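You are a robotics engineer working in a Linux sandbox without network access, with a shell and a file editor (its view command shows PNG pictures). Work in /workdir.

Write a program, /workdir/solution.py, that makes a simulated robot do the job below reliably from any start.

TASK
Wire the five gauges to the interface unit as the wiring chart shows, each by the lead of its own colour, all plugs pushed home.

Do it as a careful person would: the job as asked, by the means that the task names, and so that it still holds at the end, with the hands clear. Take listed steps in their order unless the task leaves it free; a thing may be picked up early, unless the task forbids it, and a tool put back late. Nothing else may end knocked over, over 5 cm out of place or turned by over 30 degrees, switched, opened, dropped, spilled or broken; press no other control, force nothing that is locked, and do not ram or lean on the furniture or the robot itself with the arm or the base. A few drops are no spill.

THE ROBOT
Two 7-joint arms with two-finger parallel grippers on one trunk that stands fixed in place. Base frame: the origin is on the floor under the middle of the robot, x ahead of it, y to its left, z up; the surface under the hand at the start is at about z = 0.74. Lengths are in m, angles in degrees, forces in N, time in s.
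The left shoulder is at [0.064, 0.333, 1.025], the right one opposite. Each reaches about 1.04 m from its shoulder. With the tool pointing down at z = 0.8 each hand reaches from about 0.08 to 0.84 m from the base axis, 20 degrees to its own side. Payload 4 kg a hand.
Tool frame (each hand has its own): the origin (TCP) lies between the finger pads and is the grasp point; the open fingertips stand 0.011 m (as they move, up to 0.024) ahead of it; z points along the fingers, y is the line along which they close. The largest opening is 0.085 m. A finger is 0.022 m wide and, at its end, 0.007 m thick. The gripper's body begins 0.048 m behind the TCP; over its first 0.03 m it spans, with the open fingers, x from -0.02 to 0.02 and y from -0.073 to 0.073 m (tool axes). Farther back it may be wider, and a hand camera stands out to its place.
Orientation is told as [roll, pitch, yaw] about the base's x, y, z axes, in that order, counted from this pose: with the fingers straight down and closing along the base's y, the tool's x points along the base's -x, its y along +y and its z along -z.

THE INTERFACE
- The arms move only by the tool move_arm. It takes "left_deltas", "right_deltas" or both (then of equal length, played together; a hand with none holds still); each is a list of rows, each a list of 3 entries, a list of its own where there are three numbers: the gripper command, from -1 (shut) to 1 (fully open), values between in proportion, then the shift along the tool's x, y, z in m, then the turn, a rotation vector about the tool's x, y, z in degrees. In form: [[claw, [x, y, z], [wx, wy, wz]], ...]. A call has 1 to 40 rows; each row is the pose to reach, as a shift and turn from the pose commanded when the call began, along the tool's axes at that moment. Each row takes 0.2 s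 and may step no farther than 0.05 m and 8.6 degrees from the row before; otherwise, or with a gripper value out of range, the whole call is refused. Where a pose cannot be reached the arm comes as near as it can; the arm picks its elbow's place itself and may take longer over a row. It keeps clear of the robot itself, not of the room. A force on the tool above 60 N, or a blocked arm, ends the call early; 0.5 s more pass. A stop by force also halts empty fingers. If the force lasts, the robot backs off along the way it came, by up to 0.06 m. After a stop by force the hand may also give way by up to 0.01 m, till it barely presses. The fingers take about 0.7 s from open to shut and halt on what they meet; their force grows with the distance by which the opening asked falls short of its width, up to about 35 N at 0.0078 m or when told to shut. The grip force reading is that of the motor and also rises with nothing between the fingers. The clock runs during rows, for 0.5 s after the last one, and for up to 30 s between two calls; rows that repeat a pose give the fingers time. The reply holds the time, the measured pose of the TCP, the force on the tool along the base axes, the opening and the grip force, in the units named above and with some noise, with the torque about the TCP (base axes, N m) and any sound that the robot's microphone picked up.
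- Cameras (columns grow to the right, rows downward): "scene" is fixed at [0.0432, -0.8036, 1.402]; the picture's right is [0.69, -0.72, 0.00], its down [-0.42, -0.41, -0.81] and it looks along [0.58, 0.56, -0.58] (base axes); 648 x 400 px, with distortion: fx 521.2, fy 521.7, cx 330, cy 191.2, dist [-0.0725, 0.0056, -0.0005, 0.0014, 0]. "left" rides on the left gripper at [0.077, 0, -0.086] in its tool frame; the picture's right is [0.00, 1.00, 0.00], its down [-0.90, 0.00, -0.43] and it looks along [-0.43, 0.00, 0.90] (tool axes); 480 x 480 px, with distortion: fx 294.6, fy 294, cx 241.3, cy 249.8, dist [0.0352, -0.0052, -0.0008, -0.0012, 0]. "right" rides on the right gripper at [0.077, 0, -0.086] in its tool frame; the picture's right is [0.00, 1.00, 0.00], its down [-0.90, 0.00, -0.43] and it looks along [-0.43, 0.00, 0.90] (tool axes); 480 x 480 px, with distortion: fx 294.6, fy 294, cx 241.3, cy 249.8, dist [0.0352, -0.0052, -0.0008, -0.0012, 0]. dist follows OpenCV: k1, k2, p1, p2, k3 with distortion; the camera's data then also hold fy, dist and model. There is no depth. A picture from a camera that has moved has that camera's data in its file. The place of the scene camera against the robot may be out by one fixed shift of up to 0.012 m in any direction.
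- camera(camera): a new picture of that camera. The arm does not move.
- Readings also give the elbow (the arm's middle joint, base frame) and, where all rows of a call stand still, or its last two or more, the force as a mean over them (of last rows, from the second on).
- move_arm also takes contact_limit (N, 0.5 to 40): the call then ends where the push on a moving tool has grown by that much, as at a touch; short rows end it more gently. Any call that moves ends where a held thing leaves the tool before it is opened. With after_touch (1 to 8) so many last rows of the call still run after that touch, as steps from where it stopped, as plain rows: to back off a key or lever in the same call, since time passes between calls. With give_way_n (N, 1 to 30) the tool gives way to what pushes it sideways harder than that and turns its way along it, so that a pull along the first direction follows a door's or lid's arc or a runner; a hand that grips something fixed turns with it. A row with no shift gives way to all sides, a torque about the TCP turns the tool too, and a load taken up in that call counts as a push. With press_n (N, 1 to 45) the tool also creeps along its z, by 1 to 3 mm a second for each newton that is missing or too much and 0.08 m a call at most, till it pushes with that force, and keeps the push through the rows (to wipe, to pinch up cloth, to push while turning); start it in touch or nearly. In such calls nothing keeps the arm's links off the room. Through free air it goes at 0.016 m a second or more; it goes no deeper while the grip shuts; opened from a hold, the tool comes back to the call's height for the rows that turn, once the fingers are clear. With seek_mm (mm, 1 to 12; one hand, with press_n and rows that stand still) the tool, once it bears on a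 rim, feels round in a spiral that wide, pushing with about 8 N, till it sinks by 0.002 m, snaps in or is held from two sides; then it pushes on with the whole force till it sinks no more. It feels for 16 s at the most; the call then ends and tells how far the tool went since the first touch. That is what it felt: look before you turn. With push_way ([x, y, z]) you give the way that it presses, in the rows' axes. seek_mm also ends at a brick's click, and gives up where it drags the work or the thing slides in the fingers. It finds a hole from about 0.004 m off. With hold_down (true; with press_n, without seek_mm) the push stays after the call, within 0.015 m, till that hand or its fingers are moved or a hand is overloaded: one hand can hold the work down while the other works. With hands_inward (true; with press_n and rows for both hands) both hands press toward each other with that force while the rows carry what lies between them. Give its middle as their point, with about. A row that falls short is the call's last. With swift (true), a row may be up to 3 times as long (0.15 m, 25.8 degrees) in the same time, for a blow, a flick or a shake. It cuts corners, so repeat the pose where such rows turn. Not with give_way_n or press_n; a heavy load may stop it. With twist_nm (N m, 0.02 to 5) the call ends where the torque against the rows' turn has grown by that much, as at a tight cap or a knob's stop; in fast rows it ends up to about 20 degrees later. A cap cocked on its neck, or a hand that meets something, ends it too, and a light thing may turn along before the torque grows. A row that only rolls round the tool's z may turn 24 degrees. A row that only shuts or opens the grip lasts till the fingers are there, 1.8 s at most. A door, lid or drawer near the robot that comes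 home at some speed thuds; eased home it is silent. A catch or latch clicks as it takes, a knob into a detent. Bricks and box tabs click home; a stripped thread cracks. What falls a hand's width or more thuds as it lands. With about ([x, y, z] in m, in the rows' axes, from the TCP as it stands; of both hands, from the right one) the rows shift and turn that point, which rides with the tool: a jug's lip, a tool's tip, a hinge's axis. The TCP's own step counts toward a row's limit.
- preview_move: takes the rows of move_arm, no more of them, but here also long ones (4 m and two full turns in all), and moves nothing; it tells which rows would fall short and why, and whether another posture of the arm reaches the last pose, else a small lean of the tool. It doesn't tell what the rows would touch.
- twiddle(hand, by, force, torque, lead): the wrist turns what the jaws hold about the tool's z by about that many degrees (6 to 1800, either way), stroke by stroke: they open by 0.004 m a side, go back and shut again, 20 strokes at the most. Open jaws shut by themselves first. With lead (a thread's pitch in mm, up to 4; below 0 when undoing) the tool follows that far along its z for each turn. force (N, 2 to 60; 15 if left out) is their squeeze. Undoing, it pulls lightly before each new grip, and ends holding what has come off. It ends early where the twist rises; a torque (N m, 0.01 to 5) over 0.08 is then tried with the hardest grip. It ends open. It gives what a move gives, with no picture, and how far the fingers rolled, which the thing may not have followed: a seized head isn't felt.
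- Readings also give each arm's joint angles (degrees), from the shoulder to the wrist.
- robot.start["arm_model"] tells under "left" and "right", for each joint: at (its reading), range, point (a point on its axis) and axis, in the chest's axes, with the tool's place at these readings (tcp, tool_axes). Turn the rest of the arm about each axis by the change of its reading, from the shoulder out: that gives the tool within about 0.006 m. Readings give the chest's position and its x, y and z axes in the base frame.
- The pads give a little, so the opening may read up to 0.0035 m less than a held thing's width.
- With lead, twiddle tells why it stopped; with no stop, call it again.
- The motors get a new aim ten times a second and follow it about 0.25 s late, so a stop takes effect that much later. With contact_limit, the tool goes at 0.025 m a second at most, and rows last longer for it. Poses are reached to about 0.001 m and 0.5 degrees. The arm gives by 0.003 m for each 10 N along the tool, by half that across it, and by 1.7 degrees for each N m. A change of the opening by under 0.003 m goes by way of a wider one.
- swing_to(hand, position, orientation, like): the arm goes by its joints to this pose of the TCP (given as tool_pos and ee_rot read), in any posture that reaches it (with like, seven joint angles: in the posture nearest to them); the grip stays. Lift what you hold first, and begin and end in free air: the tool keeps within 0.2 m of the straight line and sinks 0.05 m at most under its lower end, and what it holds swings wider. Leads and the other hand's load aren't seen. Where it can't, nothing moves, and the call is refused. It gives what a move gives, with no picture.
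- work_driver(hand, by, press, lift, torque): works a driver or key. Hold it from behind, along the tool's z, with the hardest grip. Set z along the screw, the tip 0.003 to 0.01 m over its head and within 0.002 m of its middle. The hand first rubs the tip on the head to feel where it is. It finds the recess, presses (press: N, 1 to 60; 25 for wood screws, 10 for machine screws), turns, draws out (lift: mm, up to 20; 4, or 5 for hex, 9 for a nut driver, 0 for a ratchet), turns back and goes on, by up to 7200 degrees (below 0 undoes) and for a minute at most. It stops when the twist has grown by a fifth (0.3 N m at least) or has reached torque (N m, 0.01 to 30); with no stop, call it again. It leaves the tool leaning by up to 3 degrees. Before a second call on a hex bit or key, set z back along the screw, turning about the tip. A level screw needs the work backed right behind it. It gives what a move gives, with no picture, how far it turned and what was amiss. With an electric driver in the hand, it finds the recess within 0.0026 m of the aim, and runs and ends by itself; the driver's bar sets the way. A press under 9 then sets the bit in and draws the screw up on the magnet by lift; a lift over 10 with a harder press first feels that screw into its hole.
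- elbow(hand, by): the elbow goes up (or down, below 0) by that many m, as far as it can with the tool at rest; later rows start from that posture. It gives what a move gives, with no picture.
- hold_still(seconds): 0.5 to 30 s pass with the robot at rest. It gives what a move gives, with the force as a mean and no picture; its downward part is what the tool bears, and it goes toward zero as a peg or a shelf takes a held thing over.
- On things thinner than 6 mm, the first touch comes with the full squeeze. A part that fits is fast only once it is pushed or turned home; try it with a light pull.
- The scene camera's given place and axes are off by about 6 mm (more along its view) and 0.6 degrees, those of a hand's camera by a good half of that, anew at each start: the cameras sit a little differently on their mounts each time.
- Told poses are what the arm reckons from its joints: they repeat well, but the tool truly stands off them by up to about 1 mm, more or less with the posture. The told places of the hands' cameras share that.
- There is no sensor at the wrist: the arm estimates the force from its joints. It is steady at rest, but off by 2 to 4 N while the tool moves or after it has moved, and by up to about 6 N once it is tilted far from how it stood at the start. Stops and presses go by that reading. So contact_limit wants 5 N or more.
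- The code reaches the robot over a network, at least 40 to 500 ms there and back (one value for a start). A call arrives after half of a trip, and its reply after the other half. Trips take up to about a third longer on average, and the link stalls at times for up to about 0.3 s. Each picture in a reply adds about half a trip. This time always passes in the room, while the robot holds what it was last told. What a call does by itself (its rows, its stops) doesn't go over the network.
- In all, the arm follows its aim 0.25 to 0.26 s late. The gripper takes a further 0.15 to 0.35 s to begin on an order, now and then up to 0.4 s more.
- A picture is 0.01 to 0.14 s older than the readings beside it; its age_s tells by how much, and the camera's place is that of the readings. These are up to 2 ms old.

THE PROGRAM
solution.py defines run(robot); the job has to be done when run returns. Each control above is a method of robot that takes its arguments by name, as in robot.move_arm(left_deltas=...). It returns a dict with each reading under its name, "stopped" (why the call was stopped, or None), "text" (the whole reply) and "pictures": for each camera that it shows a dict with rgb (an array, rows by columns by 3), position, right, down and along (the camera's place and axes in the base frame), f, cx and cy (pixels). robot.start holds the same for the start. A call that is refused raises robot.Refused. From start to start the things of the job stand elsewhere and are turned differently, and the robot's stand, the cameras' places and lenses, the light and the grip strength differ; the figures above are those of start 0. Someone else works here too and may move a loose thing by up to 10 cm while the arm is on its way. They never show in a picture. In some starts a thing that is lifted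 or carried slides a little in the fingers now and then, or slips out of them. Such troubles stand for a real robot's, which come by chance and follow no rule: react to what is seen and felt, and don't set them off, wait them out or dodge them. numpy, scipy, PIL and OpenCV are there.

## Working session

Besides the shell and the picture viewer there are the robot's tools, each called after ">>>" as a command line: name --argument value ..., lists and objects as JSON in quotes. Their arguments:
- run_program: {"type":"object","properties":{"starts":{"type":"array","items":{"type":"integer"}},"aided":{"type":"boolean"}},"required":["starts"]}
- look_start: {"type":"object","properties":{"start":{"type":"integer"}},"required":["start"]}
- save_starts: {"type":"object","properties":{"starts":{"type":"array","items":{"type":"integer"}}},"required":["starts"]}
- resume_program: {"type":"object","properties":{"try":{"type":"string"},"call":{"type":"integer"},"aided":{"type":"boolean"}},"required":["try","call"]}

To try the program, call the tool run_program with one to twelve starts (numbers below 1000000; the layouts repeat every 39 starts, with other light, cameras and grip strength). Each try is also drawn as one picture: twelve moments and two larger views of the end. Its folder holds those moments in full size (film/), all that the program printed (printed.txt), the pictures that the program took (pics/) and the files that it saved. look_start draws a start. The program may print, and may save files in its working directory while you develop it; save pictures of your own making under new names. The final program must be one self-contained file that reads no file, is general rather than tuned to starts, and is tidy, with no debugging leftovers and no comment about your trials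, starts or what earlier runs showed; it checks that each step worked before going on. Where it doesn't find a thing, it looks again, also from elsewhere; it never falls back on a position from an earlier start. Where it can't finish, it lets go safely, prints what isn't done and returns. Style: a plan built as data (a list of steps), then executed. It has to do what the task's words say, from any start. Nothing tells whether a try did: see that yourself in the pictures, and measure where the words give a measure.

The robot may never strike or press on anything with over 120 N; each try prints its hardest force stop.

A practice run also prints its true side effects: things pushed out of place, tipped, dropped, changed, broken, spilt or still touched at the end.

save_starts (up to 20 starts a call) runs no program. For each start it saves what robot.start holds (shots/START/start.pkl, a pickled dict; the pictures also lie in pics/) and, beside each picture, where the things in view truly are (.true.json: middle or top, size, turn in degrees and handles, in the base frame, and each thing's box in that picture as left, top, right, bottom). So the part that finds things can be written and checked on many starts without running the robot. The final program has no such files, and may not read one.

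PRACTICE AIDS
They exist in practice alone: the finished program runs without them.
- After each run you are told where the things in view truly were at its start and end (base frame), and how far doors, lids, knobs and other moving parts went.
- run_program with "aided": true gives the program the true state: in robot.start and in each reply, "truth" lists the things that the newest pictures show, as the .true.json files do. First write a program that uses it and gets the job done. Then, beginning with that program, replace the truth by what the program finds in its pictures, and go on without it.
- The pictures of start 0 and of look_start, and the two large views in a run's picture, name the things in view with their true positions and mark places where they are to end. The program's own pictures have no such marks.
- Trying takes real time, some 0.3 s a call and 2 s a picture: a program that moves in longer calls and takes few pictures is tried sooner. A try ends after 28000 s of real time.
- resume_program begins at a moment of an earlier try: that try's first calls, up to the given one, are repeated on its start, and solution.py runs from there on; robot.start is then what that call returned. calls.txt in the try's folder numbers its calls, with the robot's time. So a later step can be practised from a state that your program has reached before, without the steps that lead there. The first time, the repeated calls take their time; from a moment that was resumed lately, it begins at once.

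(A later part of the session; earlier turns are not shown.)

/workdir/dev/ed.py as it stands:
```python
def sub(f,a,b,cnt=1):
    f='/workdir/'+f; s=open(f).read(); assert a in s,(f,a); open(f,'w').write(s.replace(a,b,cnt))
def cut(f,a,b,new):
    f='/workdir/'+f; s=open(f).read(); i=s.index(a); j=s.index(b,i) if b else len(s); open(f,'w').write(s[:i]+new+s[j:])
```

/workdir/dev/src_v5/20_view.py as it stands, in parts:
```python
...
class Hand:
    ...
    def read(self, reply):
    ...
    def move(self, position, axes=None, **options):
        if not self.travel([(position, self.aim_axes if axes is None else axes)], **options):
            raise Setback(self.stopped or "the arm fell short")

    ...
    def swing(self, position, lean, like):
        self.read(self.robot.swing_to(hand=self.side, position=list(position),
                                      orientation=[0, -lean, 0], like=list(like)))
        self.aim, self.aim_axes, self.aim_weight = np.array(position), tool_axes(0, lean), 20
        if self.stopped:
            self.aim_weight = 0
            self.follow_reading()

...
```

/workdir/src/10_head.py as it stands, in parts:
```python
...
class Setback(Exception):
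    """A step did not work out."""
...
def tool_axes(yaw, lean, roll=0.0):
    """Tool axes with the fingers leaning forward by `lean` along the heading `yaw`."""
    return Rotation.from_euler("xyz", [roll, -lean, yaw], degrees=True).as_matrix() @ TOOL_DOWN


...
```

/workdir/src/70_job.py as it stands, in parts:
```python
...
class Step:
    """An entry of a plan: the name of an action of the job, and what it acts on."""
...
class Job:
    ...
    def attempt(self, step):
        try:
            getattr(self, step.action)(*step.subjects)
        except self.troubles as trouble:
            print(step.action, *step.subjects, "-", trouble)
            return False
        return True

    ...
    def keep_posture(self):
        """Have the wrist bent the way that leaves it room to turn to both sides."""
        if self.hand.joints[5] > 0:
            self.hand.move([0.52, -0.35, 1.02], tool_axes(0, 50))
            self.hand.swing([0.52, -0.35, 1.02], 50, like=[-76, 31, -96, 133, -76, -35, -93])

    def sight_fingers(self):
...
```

```bash
cd /workdir; head -60 runs/029_start3909/calls.txt | cut -c1-220; ls runs/029_start3913 runs/029_start3913/film; ls runs/029_start3913/pics | tail -8
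```

```text
1 2.9 s move_arm
2 6.0 s move_arm
3 14.9 s swing_to
4 17.0 s move_arm
5 17.3 s camera
6 19.3 s move_arm
7 19.6 s camera
8 23.6 s move_arm
9 23.9 s camera
10 26.5 s move_arm
11 26.9 s camera
12 30.6 s move_arm
13 30.9 s camera
14 34.0 s move_arm
15 34.4 s camera
16 38.0 s move_arm
17 38.4 s camera
18 41.0 s move_arm
19 41.3 s camera
20 43.7 s move_arm
21 44.0 s camera
22 46.0 s move_arm
23 47.4 s move_arm
24 48.4 s move_arm
25 53.3 s swing_to
26 55.4 s move_arm
27 55.7 s camera
28 57.8 s move_arm
29 58.1 s camera
30 61.8 s move_arm
31 62.2 s camera
32 64.7 s move_arm
33 65.0 s camera
34 68.6 s move_arm
35 69.0 s camera
36 71.9 s move_arm
37 72.3 s camera
38 76.1 s move_arm
39 76.4 s camera
40 79.2 s move_arm
41 79.5 s camera
42 82.0 s move_arm
43 82.3 s camera
44 85.1 s move_arm
45 91.0 s swing_to
46 93.5 s move_arm
47 93.9 s camera
48 97.2 s move_arm
49 100.2 s move_arm
50 101.6 s move_arm
51 109.9 s move_arm
52 111.9 s move_arm
53 112.3 s camera
54 115.0 s move_arm
55 115.4 s camera
56 116.9 s move_arm
57 117.2 s camera
58 121.6 s move_arm
59 121.9 s camera
60 125.5 s move_arm
runs/029_start3913:
calls.txt
film
film.png
pics
printed.txt
solution.py

runs/029_start3913/film:
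00_0s.png
01_27s.png
02_56s.png
03_94s.png
04_122s.png
05_163s.png
06_203s.png
07_258s.png
08_332s.png
09_474s.png
10_591s.png
11_718s.png
379_right.json
379_right.png
382_right.json
382_right.png
395_right.json
395_right.png
397_right.json
397_right.png
```

View /workdir/runs/029_start3913/film.png

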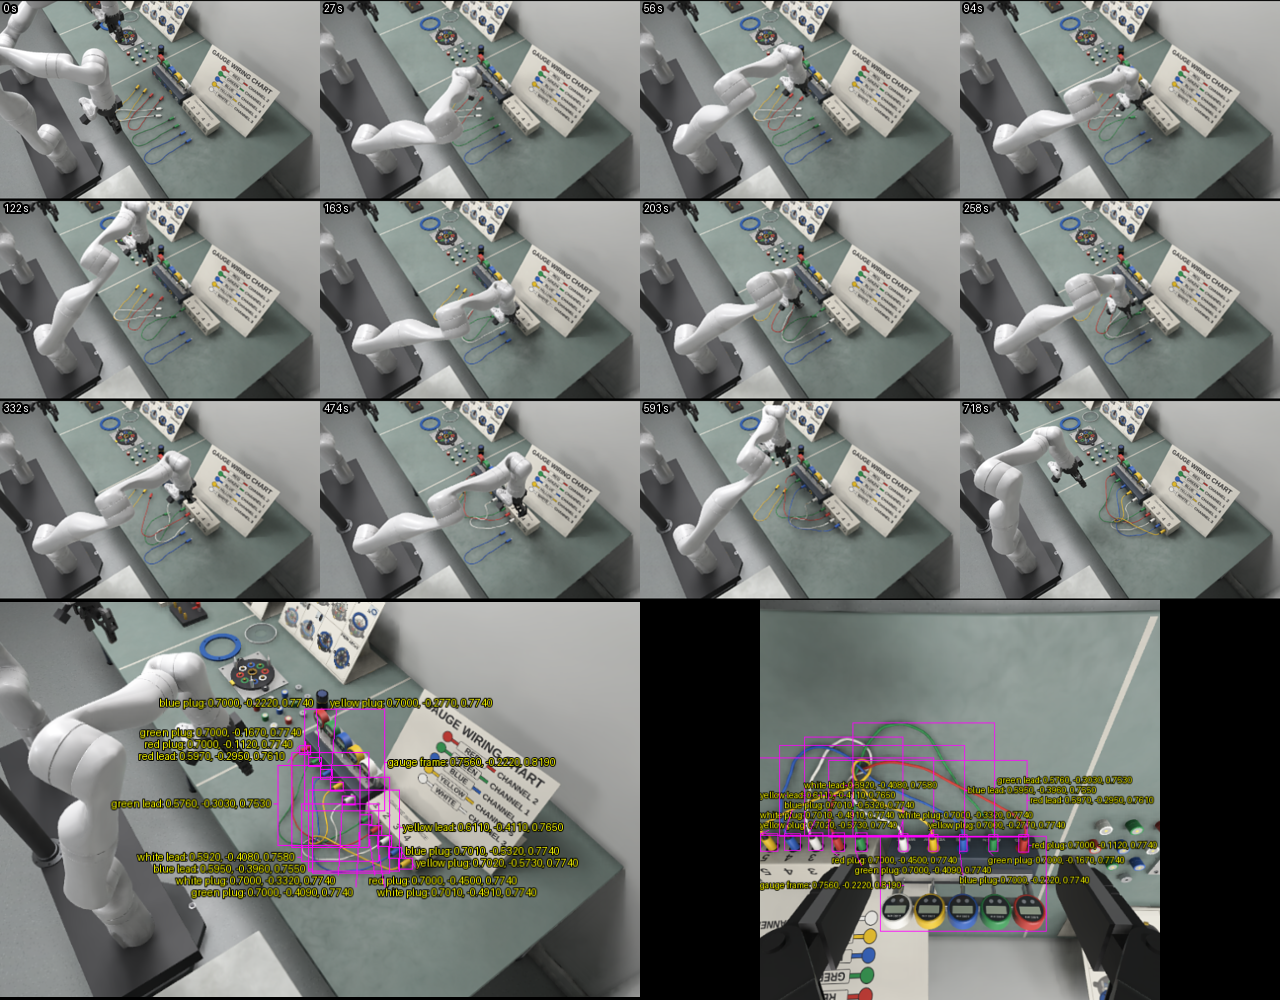

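```bash
cd /workdir && cat > dev/ends.py <<'E'
import sys,glob,cv2,numpy as np
rows=[]
for d in sorted(glob.glob('runs/%s'%sys.argv[1])):
    ps=sorted(glob.glob(d+'/pics/*_right.png'))[-2:]
    ims=[cv2.resize(cv2.imread(p)[::-1,::-1][225:335,40:440],None,fx=1.6,fy=1.6,interpolation=cv2.INTER_CUBIC) for p in ps[::-1]]
    r=np.hstack(ims); cv2.putText(r,d.split('start')[1],(4,16),0,0.55,(0,255,255),2); rows.append(r)
for k in range(0,len(rows),6):
    cv2.imwrite('v/e%d.png'%(k//6),np.vstack(rows[k:k+6]))
E
python3 dev/ends.py '029*'; grep -c swing_to runs/029*/calls.txt
```

```text
runs/029_start3901/calls.txt:1
runs/029_start3902/calls.txt:1
runs/029_start3903/calls.txt:2
runs/029_start3904/calls.txt:1
runs/029_start3905/calls.txt:1
runs/029_start3906/calls.txt:1
runs/029_start3907/calls.txt:1
runs/029_start3909/calls.txt:3
runs/029_start3910/calls.txt:1
runs/029_start3911/calls.txt:1
runs/029_start3913/calls.txt:1
runs/029_start3914/calls.txt:1
```

View /workdir/v/e0.png

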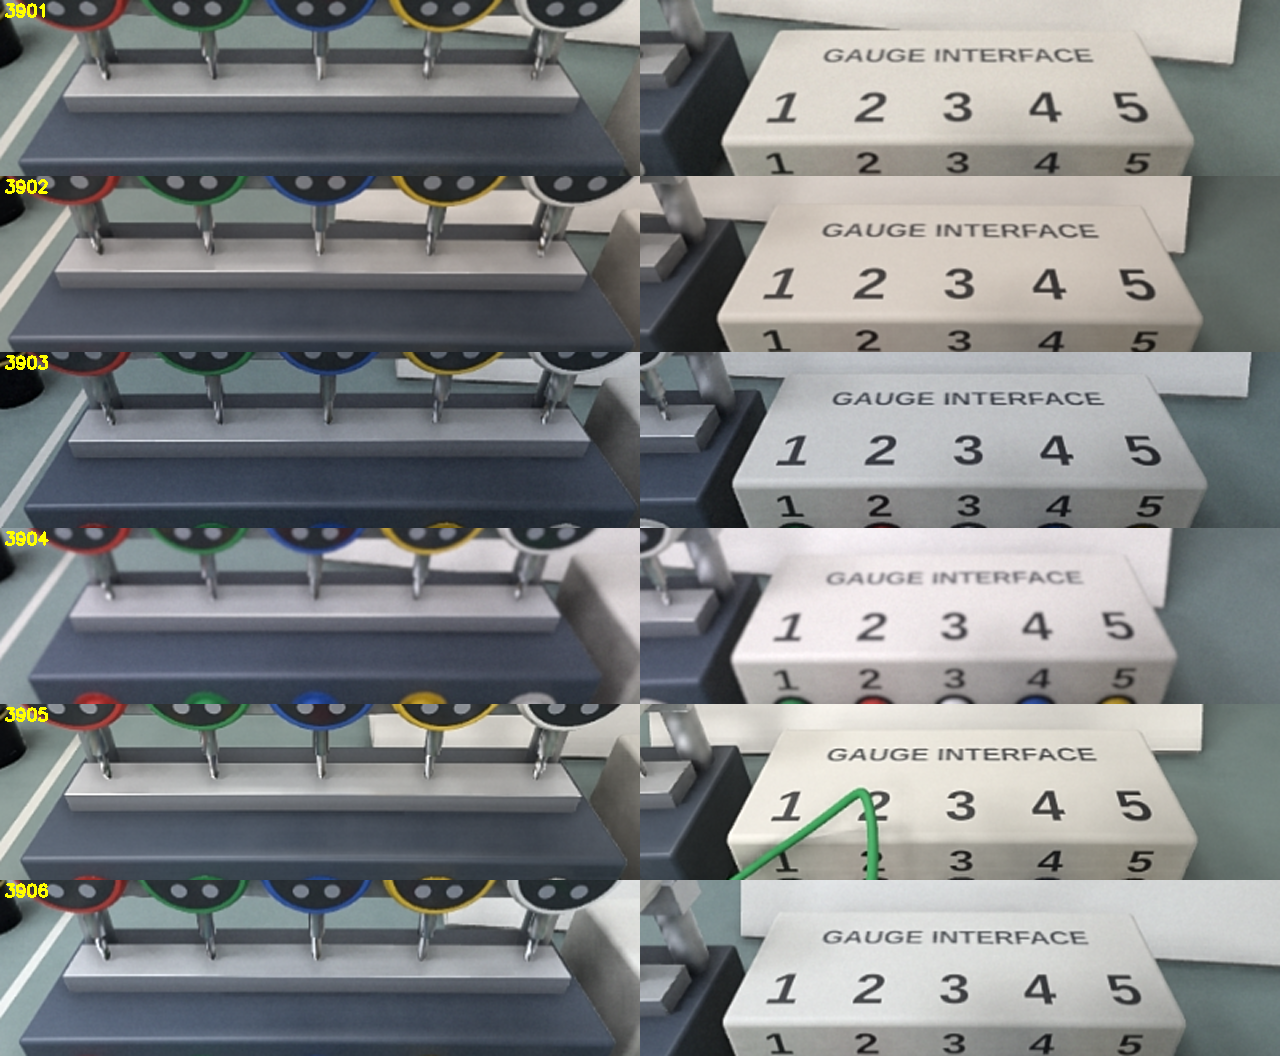

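View /workdir/v/e1.png

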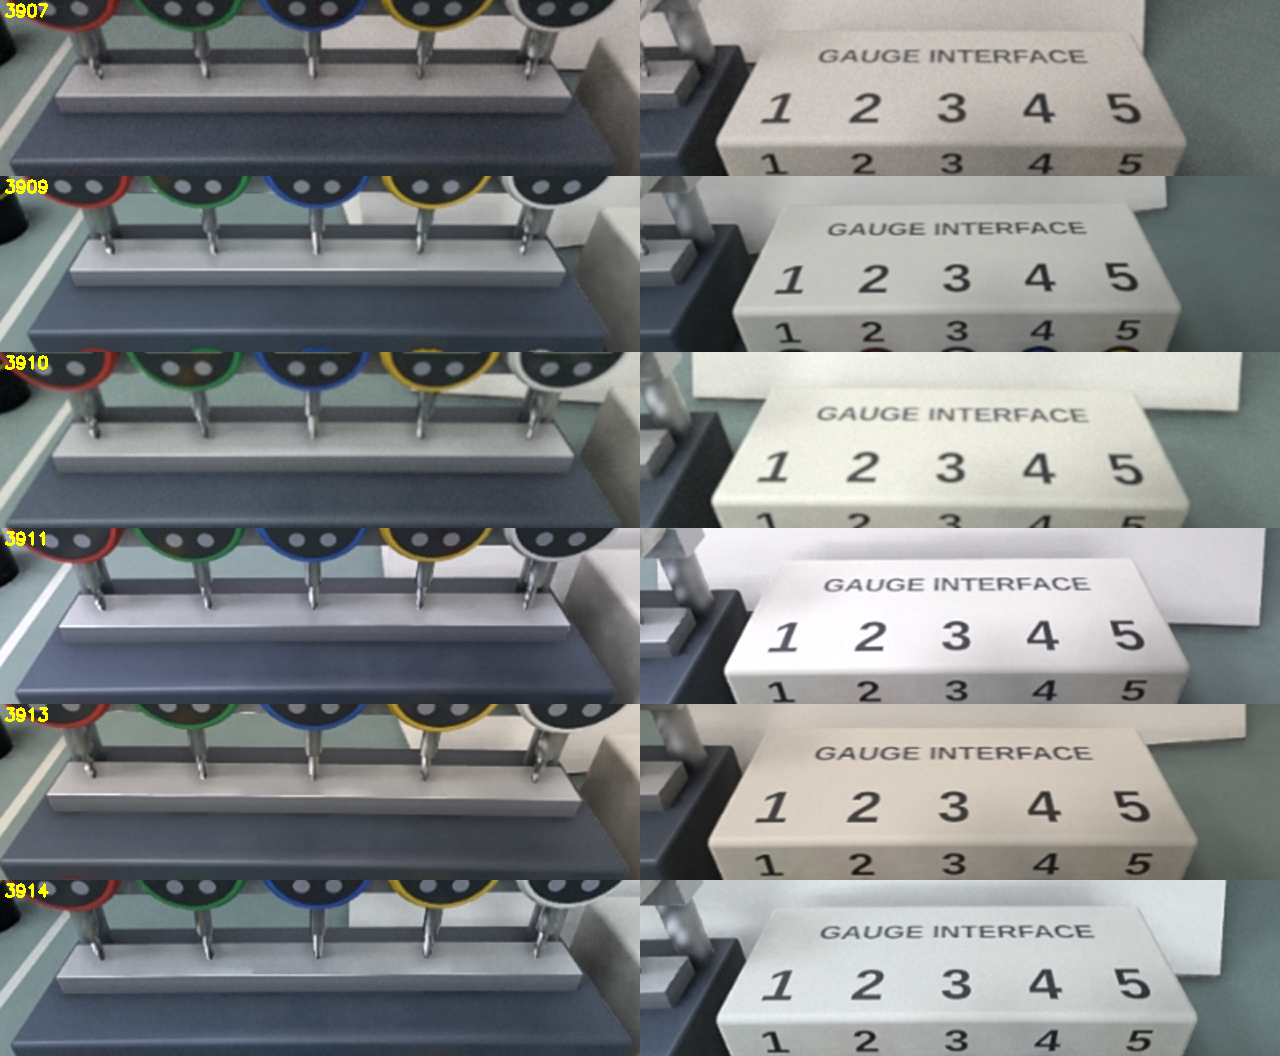

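```bash
cd /workdir && sed -i 's/\[225:335,40:440\]/[322:392,40:440]/; s/range(0,len(rows),6)/range(0,len(rows),12)/; s/k:k+6/k:k+12/; s/k\/\/6/k\/\/12/' dev/ends.py && python3 dev/ends.py '029*'; grep -n -B3 -A1 swing_to runs/029_start3903/calls.txt | tail -6
```

```text
--
20-20 44.0 s move_arm
21-21 44.1 s camera
22-22 46.0 s move_arm
23:23 50.6 s swing_to
24-24 52.9 s move_arm
```

View /workdir/v/e0.png

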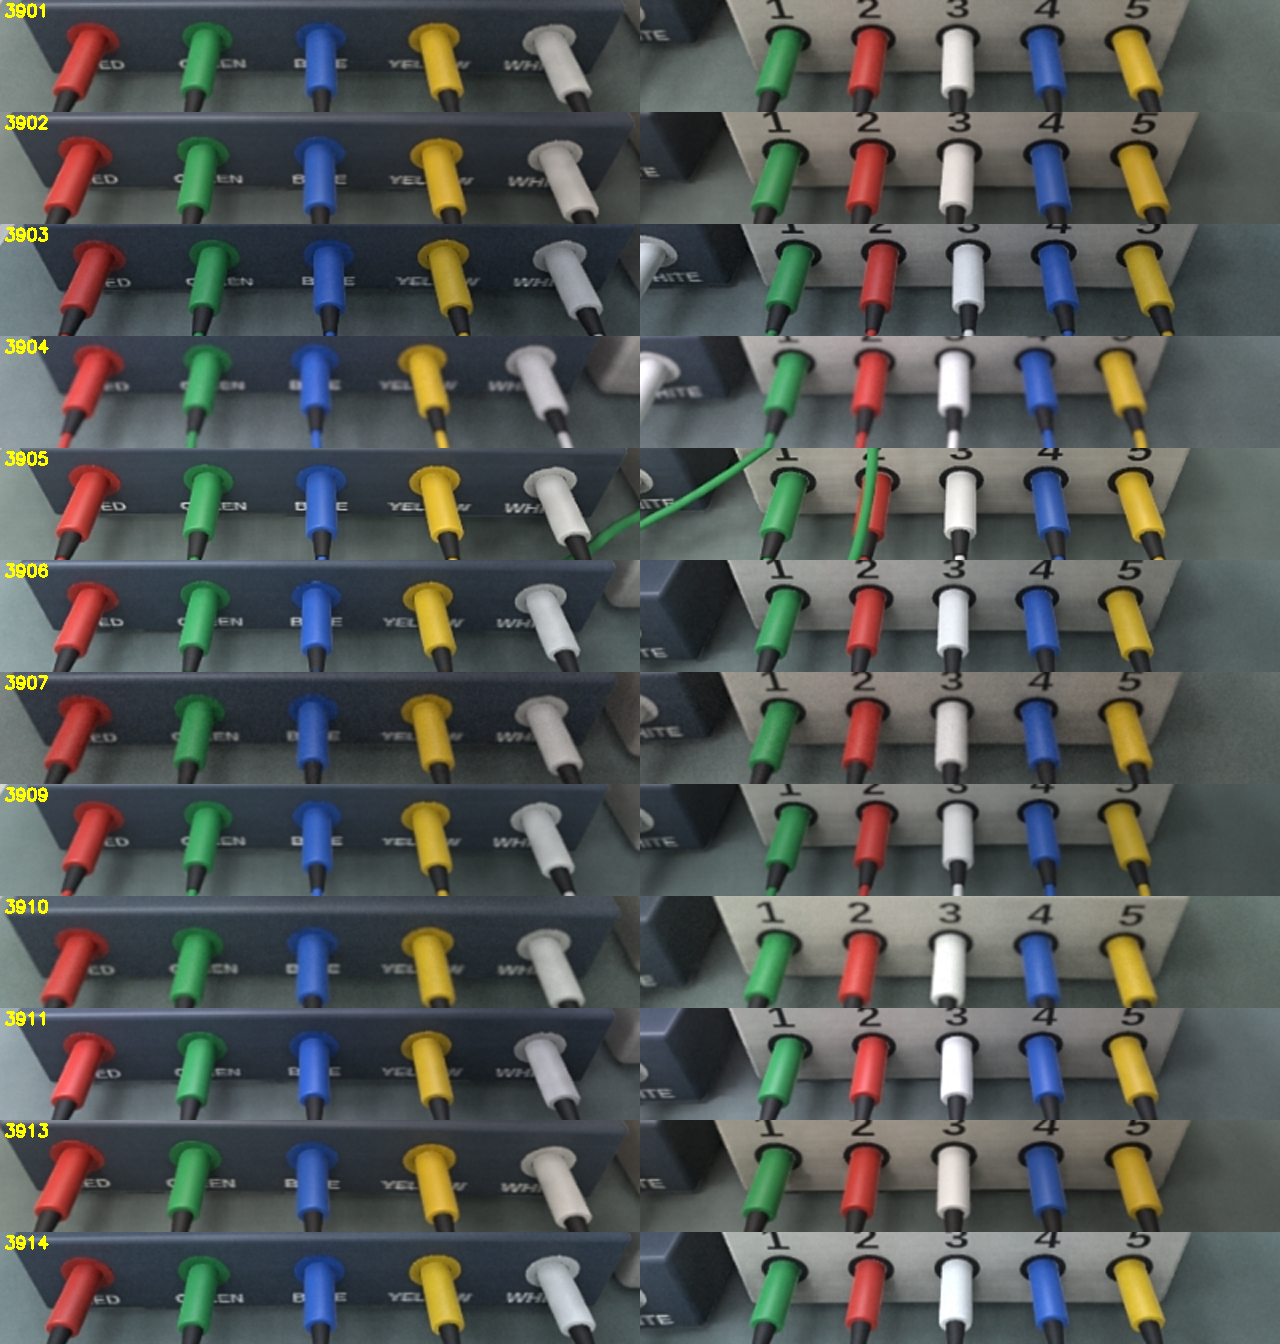

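```bash
cd /workdir && cp -r src dev/src_v6 && python3 - <<'E'
exec(open('dev/ed.py').read())
sub('src/70_job.py','''        if self.hand.joints[5] > 0:
            self.hand.move([0.52, -0.35, 1.02], tool_axes(0, 50))
            self.hand.swing([0.52, -0.35, 1.02], 50, like=[-76, 31, -96, 133, -76, -35, -93])
''','''        for lean in (50, 55, 45, 60):
            if self.hand.joints[5] > 0:
                self.attempt(Step("turn_wrist_over", (lean,)))
        if self.hand.joints[5] > 0:
            raise Setback("the wrist could not be turned over")

    def turn_wrist_over(self, lean):
        free_air = [0.52, -0.35, 1.02]
        self.hand.move(free_air, tool_axes(0, lean))
        self.hand.swing(free_air, lean, like=[-76, 31, -96, 133, -76, -35, -93])
''')
E
./mk.sh final
```

```text
1466 solution.py
```

>>> run_program --starts '[3948,3942,3915,3917,3918,3919,3920,3921,3922,3923,3925,3932]'

```text
start 3948: the program ran to its end; ended at 721 s after 332 calls; force stops 0; side effects: none; picture: runs/030_start3948/film.png
truly, at the start (base frame, m): yellow lead middle [0.42, -0.04, 0.743]; yellow plug middle [0.561, -0.036, 0.747], turned -99.0 degrees; yellow plug middle [0.552, -0.087, 0.747], turned -99.0 degrees; red lead middle [0.473, -0.276, 0.743]; red plug middle [0.568, -0.172, 0.747], turned -53.0 degrees; red plug middle [0.599, -0.213, 0.747], turned -53.0 degrees; white lead middle [0.396, -0.334, 0.743]; white plug middle [0.531, -0.299, 0.747], turned -85.0 degrees; white plug middle [0.537, -0.351, 0.747], turned -86.0 degrees; green lead middle [0.465, -0.417, 0.743]; green plug middle [0.604, -0.396, 0.747], turned -92.0 degrees; green plug middle [0.602, -0.448, 0.747], turned -92.0 degrees; blue lead middle [0.493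, -0.609, 0.743]; blue plug middle [0.621, -0.552, 0.747], turned -77.0 degrees; blue plug middle [0.633, -0.603, 0.747], turned -77.0 degrees; gauge frame middle [0.706, -0.172, 0.819], turned -90.0 degrees
truly, at the end (base frame, m): yellow lead middle [0.573, -0.379, 0.764]; yellow plug middle [0.65, -0.227, 0.774], turned -90.0 degrees; yellow plug middle [0.651, -0.53, 0.774], turned -90.0 degrees; red lead middle [0.546, -0.239, 0.755]; red plug middle [0.65, -0.062, 0.774], turned -88.0 degrees; red plug middle [0.651, -0.407, 0.774], turned -90.0 degrees; white lead middle [0.518, -0.366, 0.752]; white plug middle [0.65, -0.282, 0.774], turned -90.0 degrees; white plug middle [0.651, -0.448, 0.774], turned -90.0 degrees; green lead middle [0.526, -0.245, 0.752]; green plug middle [0.65, -0.117, 0.774], turned -89.0 degrees; green plug middle [0.651, -0.366, 0.774], turned -90.0 degrees; blue lead middle [0.576, -0.33, 0.764]; blue plug middle [0.65, -0.172, 0.774], turned -90.0 degrees; blue plug middle [0.651, -0.489, 0.774], turned -90.0 degrees; gauge frame middle [0.706, -0.172, 0.819], turned -90.0 degrees

start 3942: the program ran to its end; ended at 759 s after 357 calls; force stops 0; side effects: none; picture: runs/030_start3942/film.png
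truly, at the start (base frame, m): yellow lead middle [0.365, -0.122, 0.742]; yellow plug middle [0.505, -0.139, 0.747], turned -107.0 degrees; yellow plug middle [0.491, -0.176, 0.747], turned -97.0 degrees; red lead middle [0.436, -0.176, 0.746]; red plug middle [0.578, -0.166, 0.747], turned -96.0 degrees; red plug middle [0.569, -0.219, 0.747], turned -98.0 degrees; white lead middle [0.456, -0.212, 0.743]; white plug middle [0.586, -0.267, 0.747], turned -123.0 degrees; white plug middle [0.557, -0.311, 0.747], turned -124.0 degrees; green lead middle [0.447, -0.416, 0.743]; green plug middle [0.587, -0.398, 0.747], turned -93.0 degrees; green plug middle [0.584, -0.45, 0.747], turned -93.0 degrees; blue lead middle [0.51, -0.649, 0.743]; blue plug middle [0.624, -0.566, 0.747], turned -65.0 degrees; blue plug middle [0.646, -0.613, 0.747], turned -65.0 degrees; white lamp module middle [0.629, 0.085, 0.75], turned 90.0 degrees
truly, at the end (base frame, m): yellow lead middle [0.525, -0.353, 0.754]; yellow plug middle [0.642, -0.221, 0.774], turned -89.0 degrees; yellow plug middle [0.641, -0.51, 0.774], turned -91.0 degrees; red lead middle [0.55, -0.238, 0.755]; red plug middle [0.64, -0.056, 0.774], turned -89.0 degrees; red plug middle [0.642, -0.388, 0.774], turned -90.0 degrees; white lead middle [0.527, -0.303, 0.752]; white plug middle [0.642, -0.276, 0.774], turned -90.0 degrees; white plug middle [0.642, -0.428, 0.774], turned -91.0 degrees; green lead middle [0.541, -0.249, 0.755]; green plug middle [0.641, -0.347, 0.774], turned -90.0 degrees; green plug middle [0.64, -0.111, 0.774], turned -89.0 degrees; blue lead middle [0.564, -0.317, 0.764]; blue plug middle [0.641, -0.166, 0.774], turned -89.0 degrees; blue plug middle [0.641, -0.47, 0.774],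 turned -90.0 degrees; gauge frame middle [0.697, -0.165, 0.819], turned -89.0 degrees
take white plug in socket 3 of the interface unit - the fingers closed on something else
take white plug in socket 3 of the interface unit - the plug had to be drawn out by its cable

start 3915: the program ran to its end; ended at 692 s after 332 calls; force stops 0; side effects: none; picture: runs/030_start3915/film.png
truly, at the start (base frame, m): yellow lead middle [0.461, -0.104, 0.743]; yellow plug middle [0.602, -0.102, 0.747], turned -100.0 degrees; yellow plug middle [0.593, -0.153, 0.747], turned -100.0 degrees; red lead middle [0.477, -0.219, 0.743]; red plug middle [0.618, -0.219, 0.747], turned -100.0 degrees; red plug middle [0.609, -0.27, 0.747], turned -100.0 degrees; white lead middle [0.489, -0.385, 0.743]; white plug middle [0.624, -0.344, 0.747], turned -84.0 degrees; white plug middle [0.629, -0.396, 0.747], turned -84.0 degrees; green lead middle [0.474, -0.471, 0.743]; green plug middle [0.621, -0.444, 0.747], turned -87.0 degrees; green plug middle [0.603, -0.493, 0.747], turned -86.0 degrees; blue lead middle [0.526, -0.548, 0.744]; blue plug middle [0.667, -0.551, 0.747], turned -100.0 degrees; blue plug middle [0.656, -0.603, 0.747], turned -103.0 degrees; interface unit middle [0.756, -0.498, 0.776], turned -90.0 degrees
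truly, at the end (base frame, m): yellow lead middle [0.61, -0.423, 0.77]; yellow plug middle [0.69, -0.278, 0.774], turned -90.0 degrees; yellow plug middle [0.7, -0.58, 0.774], turned -90.0 degrees; red lead middle [0.604, -0.29, 0.762]; red plug middle [0.691, -0.113, 0.774], turned -90.0 degrees; red plug middle [0.701, -0.456, 0.774], turned -90.0 degrees; white lead middle [0.6, -0.384, 0.763]; white plug middle [0.69, -0.333, 0.774], turned -90.0 degrees; white plug middle [0.7, -0.497, 0.774], turned -91.0 degrees; green lead middle [0.616, -0.301, 0.761]; green plug middle [0.691, -0.168, 0.774], turned -90.0 degrees; green plug middle [0.701, -0.415, 0.774], turned -91.0 degrees; blue lead middle [0.615, -0.377, 0.765]; blue plug middle [0.69, -0.223, 0.774], turned -89.0 degrees; blue plug middle [0.701, -0.538, 0.774], turned -91.0 degrees; gauge frame middle [0.746, -0.223, 0.819], turned -90.0 degrees

start 3917: the program ran to its end; ended at 724 s after 348 calls; force stops 0; side effects: none; picture: runs/030_start3917/film.png
truly, at the start (base frame, m): yellow lead middle [0.502, -0.097, 0.743]; yellow plug middle [0.636, -0.14, 0.747], turned -118.0 degrees; yellow plug middle [0.612, -0.186, 0.747], turned -118.0 degrees; red lead middle [0.426, -0.337, 0.742]; red plug middle [0.563, -0.302, 0.747], turned -86.0 degrees; red plug middle [0.566, -0.353, 0.747], turned -86.0 degrees; white lead middle [0.419, -0.446, 0.742]; white plug middle [0.562, -0.4, 0.747], turned -76.0 degrees; white plug middle [0.55, -0.456, 0.747], turned -80.0 degrees; green lead middle [0.465, -0.537, 0.743]; green plug middle [0.596, -0.499, 0.747], turned -78.0 degrees; green plug middle [0.609, -0.55, 0.747], turned -89.0 degrees; blue lead middle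 [0.507, -0.622, 0.743]; blue plug middle [0.644, -0.593, 0.747], turned -88.0 degrees; blue plug middle [0.646, -0.645, 0.747], turned -89.0 degrees; white lamp module middle [0.679, -0.015, 0.75], turned 90.0 degrees
truly, at the end (base frame, m): yellow lead middle [0.61, -0.471, 0.764]; yellow plug middle [0.7, -0.327, 0.774], turned -90.0 degrees; yellow plug middle [0.695, -0.635, 0.774], turned -88.0 degrees; red lead middle [0.594, -0.347, 0.761]; red plug middle [0.7, -0.162, 0.774], turned -90.0 degrees; red plug middle [0.688, -0.512, 0.774], turned -87.0 degrees; white lead middle [0.563, -0.464, 0.752]; white plug middle [0.7, -0.382, 0.774], turned -90.0 degrees; white plug middle [0.691, -0.553, 0.774], turned -87.0 degrees; green lead middle [0.571, -0.352, 0.754]; green plug middle [0.7, -0.217, 0.774], turned -90.0 degrees; green plug middle [0.685, -0.472, 0.774], turned -86.0 degrees; blue lead middle [0.599, -0.455, 0.758]; blue plug middle [0.7, -0.272, 0.774], turned -90.0 degrees; blue plug middle [0.693, -0.594, 0.774], turned -87.0 degrees; gauge frame middle [0.756, -0.272, 0.819], turned -90.0 degrees
take green plug in socket 2 of the gauge frame - the plug had to be drawn out by its cable

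start 3918: the program ran to its end; ended at 757 s after 340 calls; force stops 0; side effects: none; picture: runs/030_start3918/film.png
truly, at the start (base frame, m): yellow lead middle [0.453, -0.034, 0.743]; yellow plug middle [0.59, -0.065, 0.747], turned -113.0 degrees; yellow plug middle [0.57, -0.113, 0.747], turned -113.0 degrees; red lead middle [0.519, -0.163, 0.744]; red plug middle [0.657, -0.163, 0.747], turned -102.0 degrees; red plug middle [0.653, -0.213, 0.747], turned -102.0 degrees; white lead middle [0.504, -0.203, 0.743]; white plug middle [0.631, -0.266, 0.747], turned -125.0 degrees; white plug middle [0.597, -0.308, 0.747], turned -128.0 degrees; green lead middle [0.483, -0.372, 0.743]; green plug middle [0.624, -0.371, 0.747], turned -100.0 degrees; green plug middle [0.615, -0.422, 0.747], turned -100.0 degrees; blue lead middle [0.501, -0.52, 0.743]; blue plug middle [0.64, -0.501, 0.747], turned -93.0 degrees; blue plug middle [0.638, -0.553, 0.747], turned -93.0 degrees; white lamp module middle [0.679, 0.085, 0.75], turned 90.0 degrees
truly, at the end (base frame, m): yellow lead middle [0.616, -0.368, 0.767]; yellow plug middle [0.7, -0.227, 0.774], turned -89.0 degrees; yellow plug middle [0.702, -0.53, 0.774], turned 73.0 degrees; red lead middle [0.597, -0.248, 0.757]; red plug middle [0.7, -0.062, 0.774], turned -89.0 degrees; red plug middle [0.701, -0.408, 0.774], turned -90.0 degrees; white lead middle [0.568, -0.361, 0.751]; white plug middle [0.7, -0.282, 0.774], turned -90.0 degrees; white plug middle [0.701, -0.449, 0.774], turned -90.0 degrees; green lead middle [0.576, -0.243, 0.753]; green plug middle [0.7, -0.117, 0.774], turned -89.0 degrees; green plug middle [0.7, -0.367, 0.774], turned -90.0 degrees; blue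 lead middle [0.599, -0.353, 0.757]; blue plug middle [0.7, -0.172, 0.774], turned -89.0 degrees; blue plug middle [0.702, -0.49, 0.774], turned -89.0 degrees; gauge frame middle [0.756, -0.172, 0.819], turned -90.0 degrees
take green plug in socket 2 of the gauge frame - the plug had to be drawn out by its cable

start 3919: the program ran to its end; ended at 1074 s after 506 calls; force stops 0; side effects: none; picture: runs/030_start3919/film.png
truly, at the start (base frame, m): yellow lead middle [0.374, -0.231, 0.742]; yellow plug middle [0.509, -0.191, 0.747], turned -84.0 degrees; yellow plug middle [0.514, -0.242, 0.747], turned -84.0 degrees; red lead middle [0.407, -0.369, 0.743]; red plug middle [0.528, -0.297, 0.747], turned -70.0 degrees; red plug middle [0.545, -0.345, 0.747], turned -73.0 degrees; white lead middle [0.449, -0.393, 0.744]; white plug middle [0.591, -0.386, 0.747], turned -96.0 degrees; white plug middle [0.582, -0.437, 0.747], turned -96.0 degrees; green lead middle [0.474, -0.505, 0.743]; green plug middle [0.612, -0.473, 0.747], turned -87.0 degrees; green plug middle [0.614, -0.525, 0.747], turned -87.0 degrees; blue lead middle [0.467, -0.642, 0.743]; blue plug middle [0.596, -0.587, 0.747], turned -78.0 degrees; blue plug middle [0.608, -0.638, 0.747], turned -78.0 degrees; interface unit middle [0.698, -0.55, 0.776], turned -91.0 degrees
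truly, at the end (base frame, m): yellow lead middle [0.555, -0.464, 0.762]; yellow plug middle [0.638, -0.318, 0.774], turned -92.0 degrees; yellow plug middle [0.646, -0.633, 0.774], turned -90.0 degrees; red lead middle [0.548, -0.346, 0.758]; red plug middle [0.646, -0.154, 0.774], turned -91.0 degrees; red plug middle [0.645, -0.51, 0.774], turned -90.0 degrees; white lead middle [0.524, -0.458, 0.757]; white plug middle [0.636, -0.373, 0.774], turned -93.0 degrees; white plug middle [0.645, -0.55, 0.774], turned -91.0 degrees; green lead middle [0.527, -0.364, 0.756]; green plug middle [0.643, -0.209, 0.774], turned -91.0 degrees; green plug middle [0.645, -0.469, 0.773], turned -89.0 degrees; blue lead middle [0.538, -0.44, 0.769]; blue plug middle [0.641, -0.263, 0.774], turned -93.0 degrees; blue plug middle [0.646, -0.592, 0.774], turned -90.0 degrees; gauge frame middle [0.697, -0.266, 0.819], turned -93.0 degrees
carry white plug in socket 3 of the interface unit - the plug has to be laid down and taken anew
take white plug in socket 5 of the gauge frame - the plug had to be drawn out by its cable
carry yellow plug in socket 5 of the interface unit - a cable held the plug back
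take yellow plug in socket 5 of the interface unit - the plug had to be drawn out by its cable
carry yellow plug in socket 5 of the interface unit - the plug has to be laid down and taken anew

start 3920: the program ran to its end; ended at 818 s after 364 calls; force stops 0; side effects: none; picture: runs/030_start3920/film.png
truly, at the start (base frame, m): yellow lead middle [0.536, 0.007, 0.743]; yellow plug middle [0.672, -0.029, 0.747], turned -115.0 degrees; yellow plug middle [0.65, -0.076, 0.747], turned -115.0 degrees; red lead middle [0.425, -0.279, 0.743]; red plug middle [0.562, -0.244, 0.747], turned -87.0 degrees; red plug middle [0.565, -0.295, 0.747], turned -85.0 degrees; white lead middle [0.51, -0.303, 0.743]; white plug middle [0.646, -0.268, 0.747], turned -86.0 degrees; white plug middle [0.65, -0.32, 0.747], turned -86.0 degrees; green lead middle [0.471, -0.415, 0.743]; green plug middle [0.611, -0.37, 0.747], turned -78.0 degrees; green plug middle [0.603, -0.415, 0.747], turned -81.0 degrees; blue lead middle [0.493, -0.553, 0.745]; blue plug middle [0.612, -0.493, 0.747], turned 121.0 degrees; blue plug middle [0.631, -0.555, 0.747], turned 86.0 degrees; white lamp module middle [0.679, 0.085, 0.75], turned 90.0 degrees
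truly, at the end (base frame, m): yellow lead middle [0.615, -0.374, 0.763]; yellow plug middle [0.7, -0.227, 0.774], turned -89.0 degrees; yellow plug middle [0.687, -0.523, 0.774], turned -93.0 degrees; red lead middle [0.596, -0.249, 0.756]; red plug middle [0.7, -0.062, 0.774], turned -90.0 degrees; red plug middle [0.693, -0.4, 0.774], turned -92.0 degrees; white lead middle [0.562, -0.358, 0.752]; white plug middle [0.7, -0.282, 0.774], turned -90.0 degrees; white plug middle [0.691, -0.441, 0.774], turned -93.0 degrees; green lead middle [0.571, -0.234, 0.754]; green plug middle [0.7, -0.117, 0.774], turned -90.0 degrees; green plug middle [0.695, -0.359, 0.774], turned -93.0 degrees; blue lead middle [0.617, -0.326, 0.764]; blue plug middle [0.7, -0.172, 0.774], turned 91.0 degrees; blue plug middle [0.689, -0.482, 0.774], turned 87.0 degrees; gauge frame middle [0.756, -0.172, 0.819], turned -90.0 degrees
take green plug in socket 2 of the gauge frame - another cable lay between the fingers
take blue plug in socket 3 of the gauge frame - the plug had to be drawn out by its cable

start 3921: the program ran to its end; ended at 794 s after 344 calls; force stops 0; side effects: none; picture: runs/030_start3921/film.png
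truly, at the start (base frame, m): yellow lead middle [0.426, -0.175, 0.742]; yellow plug middle [0.561, -0.135, 0.747], turned -84.0 degrees; yellow plug middle [0.566, -0.186, 0.747], turned -86.0 degrees; red lead middle [0.488, -0.191, 0.743]; red plug middle [0.628, -0.171, 0.747], turned -88.0 degrees; red plug middle [0.624, -0.223, 0.747], turned -95.0 degrees; white lead middle [0.436, -0.367, 0.743]; white plug middle [0.558, -0.297, 0.747], turned -71.0 degrees; white plug middle [0.574, -0.346, 0.747], turned -75.0 degrees; green lead middle [0.473, -0.397, 0.744]; green plug middle [0.635, -0.389, 0.747], turned -96.0 degrees; green plug middle [0.581, -0.441, 0.747], turned -84.0 degrees; blue lead middle [0.567, -0.647, 0.743]; blue plug middle [0.673, -0.555, 0.747], turned -60.0 degrees; blue plug middle [0.699, -0.6, 0.747], turned -60.0 degrees; white lamp module middle [0.679, 0.085, 0.75], turned 90.0 degrees
truly, at the end (base frame, m): yellow lead middle [0.594, -0.348, 0.759]; yellow plug middle [0.694, -0.228, 0.774], turned -90.0 degrees; yellow plug middle [0.7, -0.53, 0.774], turned -91.0 degrees; red lead middle [0.596, -0.25, 0.756]; red plug middle [0.693, -0.063, 0.774], turned -88.0 degrees; red plug middle [0.7, -0.407, 0.774], turned -90.0 degrees; white lead middle [0.565, -0.363, 0.752]; white plug middle [0.694, -0.283, 0.774], turned -89.0 degrees; white plug middle [0.7, -0.448, 0.774], turned -90.0 degrees; green lead middle [0.596, -0.244, 0.76]; green plug middle [0.7, -0.366, 0.774], turned -90.0 degrees; green plug middle [0.693, -0.118, 0.774], turned -89.0 degrees; blue lead middle [0.598, -0.334, 0.766]; blue plug middle [0.7, -0.489, 0.774], turned -90.0 degrees; blue plug middle [0.694, -0.173, 0.774], turned -90.0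 degrees; gauge frame middle [0.749, -0.172, 0.819], turned -90.0 degrees
take yellow plug in socket 5 of the interface unit - the fingers closed on nothing

start 3922: the program ran to its end; ended at 714 s after 344 calls; force stops 0; side effects: none; picture: runs/030_start3922/film.png
truly, at the start (base frame, m): yellow lead middle [0.368, -0.079, 0.742]; yellow plug middle [0.5, -0.127, 0.747], turned -120.0 degrees; yellow plug middle [0.474, -0.172, 0.747], turned -120.0 degrees; red lead middle [0.448, -0.243, 0.743]; red plug middle [0.585, -0.209, 0.747], turned -87.0 degrees; red plug middle [0.588, -0.261, 0.747], turned -87.0 degrees; white lead middle [0.461, -0.354, 0.743]; white plug middle [0.599, -0.315, 0.747], turned -85.0 degrees; white plug middle [0.6, -0.368, 0.747], turned -83.0 degrees; green lead middle [0.46, -0.401, 0.743]; green plug middle [0.599, -0.418, 0.747], turned -101.0 degrees; green plug middle [0.585, -0.467, 0.747], turned -106.0 degrees; blue lead middle [0.447, -0.556, 0.743]; blue plug middle [0.586, -0.538, 0.747], turned -93.0 degrees; blue plug middle [0.583, -0.59, 0.747], turned -93.0 degrees; white lamp module middle [0.629, 0.035, 0.75], turned 90.0 degrees
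truly, at the end (base frame, m): yellow lead middle [0.571, -0.436, 0.767]; yellow plug middle [0.65, -0.277, 0.774], turned -89.0 degrees; yellow plug middle [0.65, -0.572, 0.774], turned 90.0 degrees; red lead middle [0.545, -0.289, 0.756]; red plug middle [0.65, -0.112, 0.774], turned -89.0 degrees; red plug middle [0.648, -0.449, 0.774], turned -89.0 degrees; white lead middle [0.54, -0.4, 0.755]; white plug middle [0.65, -0.332, 0.774], turned 90.0 degrees; white plug middle [0.649, -0.49, 0.774], turned 90.0 degrees; green lead middle [0.524, -0.294, 0.752]; green plug middle [0.65, -0.167, 0.774], turned -90.0 degrees; green plug middle [0.648, -0.408, 0.774], turned -89.0 degrees; blue lead middle [0.536, -0.375, 0.756]; blue plug middle [0.65, -0.222, 0.774], turned -90.0 degrees; blue plug middle [0.649, -0.531, 0.774], turned -89.0 degrees; gauge frame middle [0.706, -0.222, 0.819], turned -90.0 degrees
take red plug in socket 1 of the gauge frame - the plug had to be drawn out by its cable

start 3923: the program ran to its end; ended at 856 s after 394 calls; force stops 0; side effects: none; picture: runs/030_start3923/film.png
truly, at the start (base frame, m): yellow lead middle [0.442, -0.207, 0.743]; yellow plug middle [0.57, -0.147, 0.747], turned -75.0 degrees; yellow plug middle [0.583, -0.197, 0.747], turned -75.0 degrees; red lead middle [0.525, -0.264, 0.743]; red plug middle [0.659, -0.221, 0.747], turned -83.0 degrees; red plug middle [0.665, -0.273, 0.747], turned -83.0 degrees; white lead middle [0.41, -0.449, 0.742]; white plug middle [0.543, -0.401, 0.747], turned -84.0 degrees; white plug middle [0.551, -0.452, 0.747], turned -85.0 degrees; green lead middle [0.48, -0.456, 0.743]; green plug middle [0.616, -0.412, 0.747], turned -83.0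 degrees; green plug middle [0.619, -0.464, 0.747], turned -81.0 degrees; blue lead middle [0.498, -0.574, 0.743]; blue plug middle [0.62, -0.505, 0.747], turned -71.0 degrees; blue plug middle [0.637, -0.554, 0.747], turned -71.0 degrees; interface unit middle [0.753, -0.492, 0.776], turned -92.0 degrees
truly, at the end (base frame, m): yellow lead middle [0.583, -0.406, 0.761]; yellow plug middle [0.695, -0.572, 0.774], turned -92.0 degrees; yellow plug middle [0.693, -0.269, 0.774], turned -90.0 degrees; red lead middle [0.59, -0.277, 0.755]; red plug middle [0.693, -0.104, 0.774], turned -89.0 degrees; red plug middle [0.698, -0.449, 0.774], turned -92.0 degrees; white lead middle [0.621, -0.467, 0.761]; white plug middle [0.697, -0.49, 0.774], turned -92.0 degrees; white plug middle [0.693, -0.324, 0.774], turned -89.0 degrees; green lead middle [0.571, -0.286, 0.754]; green plug middle [0.693, -0.159, 0.774], turned -90.0 degrees; green plug middle [0.699, -0.408, 0.774], turned -92.0 degrees; blue lead middle [0.582, -0.375, 0.756]; blue plug middle [0.693, -0.214, 0.774], turned -89.0 degrees; blue plug middle [0.696, -0.531, 0.774], turned -92.0 degrees; gauge frame middle [0.749, -0.214, 0.819], turned -90.0 degrees
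take white plug in socket 5 of the gauge frame - the plug had to be drawn out by its cable
take white plug in socket 3 of the interface unit - the plug had to be drawn out by its cable

start 3925: the program ran to its end; ended at 1974 s after 886 calls; force stops 0; side effects: none; picture: runs/030_start3925/film.png
truly, at the start (base frame, m): yellow lead middle [0.491, -0.259, 0.744]; yellow plug middle [0.61, -0.182, 0.747], turned -65.0 degrees; yellow plug middle [0.628, -0.229, 0.747], turned -63.0 degrees; red lead middle [0.482, -0.301, 0.743]; red plug middle [0.626, -0.28, 0.747], turned -85.0 degrees; red plug middle [0.616, -0.327, 0.747], turned -92.0 degrees; white lead middle [0.479, -0.347, 0.744]; white plug middle [0.611, -0.394, 0.747], turned -117.0 degrees; white plug middle [0.586, -0.44, 0.747], turned -120.0 degrees; green lead middle [0.528, -0.49, 0.743]; green plug middle [0.667, -0.45, 0.747], turned -95.0 degrees; green plug middle [0.662, -0.502, 0.747], turned -95.0 degrees; blue lead middle [0.519, -0.631, 0.743]; blue plug middle [0.639, -0.558, 0.747], turned -70.0 degrees; blue plug middle [0.657, -0.607, 0.747], turned -70.0 degrees; white lamp module middle [0.679, -0.015, 0.75], turned 90.0 degrees
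truly, at the end (base frame, m): yellow lead middle [0.604, -0.487, 0.768]; yellow plug middle [0.697, -0.329, 0.774], turned 91.0 degrees; yellow plug middle [0.7, -0.63, 0.774], turned -90.0 degrees; red lead middle [0.63, -0.351, 0.761]; red plug middle [0.694, -0.164, 0.774], turned -87.0 degrees; red plug middle [0.699, -0.507, 0.774], turned -89.0 degrees; white lead middle [0.623, -0.43, 0.76]; white plug middle [0.699, -0.384, 0.774], turned -88.0 degrees; white plug middle [0.7, -0.548, 0.774], turned -91.0 degrees; green lead middle [0.623, -0.353, 0.762]; green plug middle [0.7, -0.466, 0.774], turned -90.0 degrees; green plug middle [0.695, -0.219, 0.774], turned -88.0 degrees; blue lead middle [0.586, -0.433, 0.755]; blue plug middle [0.696, -0.274, 0.774], turned -88.0 degrees; blue plug middle [0.7, -0.589, 0.774], turned -90.0 degrees; gauge frame middle [0.752, -0.273, 0.819], turned -89.0 degrees
carry blue plug in socket 3 of the gauge frame - a cable held the plug back
take blue plug in socket 3 of the gauge frame - the plug had to be drawn out by its cable
take blue plug in socket 3 of the gauge frame - the fingers closed on something else
take blue plug in socket 3 of the gauge frame - the plug had to be drawn out by its cable
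take yellow plug in socket 4 of the gauge frame - the plug had to be drawn out by its cable
take green plug in socket 2 of the gauge frame - the plug had to be drawn out by its cable
carry red plug in socket 2 of the interface unit - a cable held the plug back
carry green plug in socket 2 of the gauge frame - a cable held the plug back
take green plug in socket 2 of the gauge frame - the plug had to be drawn out by its cable
take blue plug in socket 3 of the gauge frame - the fingers closed on something else
take blue plug in socket 3 of the gauge frame - the plug had to be drawn out by its cable
take white plug in socket 3 of the interface unit - the fingers closed on nothing
carry white plug in socket 3 of the interface unit - a cable held the plug back
take white plug in socket 3 of the interface unit - the fingers closed on nothing
take white plug in socket 3 of the interface unit - the fingers closed on something else
take white plug in socket 3 of the interface unit - the fingers closed on something else
take white plug in socket 3 of the interface unit - the fingers closed on something else
take white plug in socket 3 of the interface unit - the fingers closed on something else
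take white plug in socket 3 of the interface unit - the fingers closed on something else
take white plug in socket 3 of the interface unit - the plug had to be drawn out by its cable
take white plug in socket 3 of the interface unit - the plug had to be drawn out by its cable
carry white plug in socket 3 of the interface unit - a cable held the plug back

start 3932: the program ran to its end; ended at 976 s after 457 calls; force stops 0; side effects: none; picture: runs/030_start3932/film.png
truly, at the start (base frame, m): yellow lead middle [0.404, -0.189, 0.743]; yellow plug middle [0.507, -0.093, 0.747], turned -58.0 degrees; yellow plug middle [0.535, -0.137, 0.747], turned -58.0 degrees; red lead middle [0.327, -0.306, 0.742]; red plug middle [0.467, -0.293, 0.747], turned -95.0 degrees; red plug middle [0.463, -0.344, 0.747], turned -95.0 degrees; white lead middle [0.4, -0.36, 0.743]; white plug middle [0.532, -0.343, 0.747], turned -82.0 degrees; white plug middle [0.54, -0.394, 0.747], turned -82.0 degrees; green lead middle [0.391, -0.442, 0.743]; green plug middle [0.531, -0.431, 0.747], turned -96.0 degrees; green plug middle [0.526, -0.482, 0.747], turned -96.0 degrees; blue lead middle [0.424, -0.532, 0.743]; blue plug middle [0.564, -0.517, 0.747], turned -94.0 degrees; blue plug middle [0.56, -0.569, 0.747], turned -94.0 degrees; white lamp module middle [0.579, 0.035, 0.75], turned 90.0 degrees
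truly, at the end (base frame, m): yellow lead middle [0.487, -0.412, 0.76]; yellow plug middle [0.604, -0.58, 0.774], turned -90.0 degrees; yellow plug middle [0.589, -0.277, 0.774], turned -88.0 degrees; red lead middle [0.5, -0.314, 0.756]; red plug middle [0.583, -0.113, 0.774], turned -86.0 degrees; red plug middle [0.602, -0.458, 0.773], turned -89.0 degrees; white lead middle [0.469, -0.401, 0.753]; white plug middle [0.59, -0.332, 0.774], turned -88.0 degrees; white plug middle [0.603, -0.498, 0.775], turned -89.0 degrees; green lead middle [0.469, -0.299, 0.755]; green plug middle [0.585, -0.167, 0.774], turned -88.0 degrees; green plug middle [0.602, -0.416, 0.774], turned -90.0 degrees; blue lead middle [0.483, -0.386, 0.758]; blue plug middle [0.587, -0.222, 0.774], turned -88.0 degrees; blue plug middle [0.604, -0.539, 0.774], turned -90.0 degrees; gauge frame middle [0.643, -0.22, 0.819], turned -88.0 degrees
carry white plug in socket 3 of the interface unit - a cable held the plug back
take white plug in socket 3 of the interface unit - the fingers closed on nothing
take white plug in socket 3 of the interface unit - another cable lay between the fingers
carry white plug in socket 3 of the interface unit - a cable held the plug back
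take white plug in socket 3 of the interface unit - the plug had to be drawn out by its cable
take white plug in socket 5 of the gauge frame - the plug had to be drawn out by its cable
```

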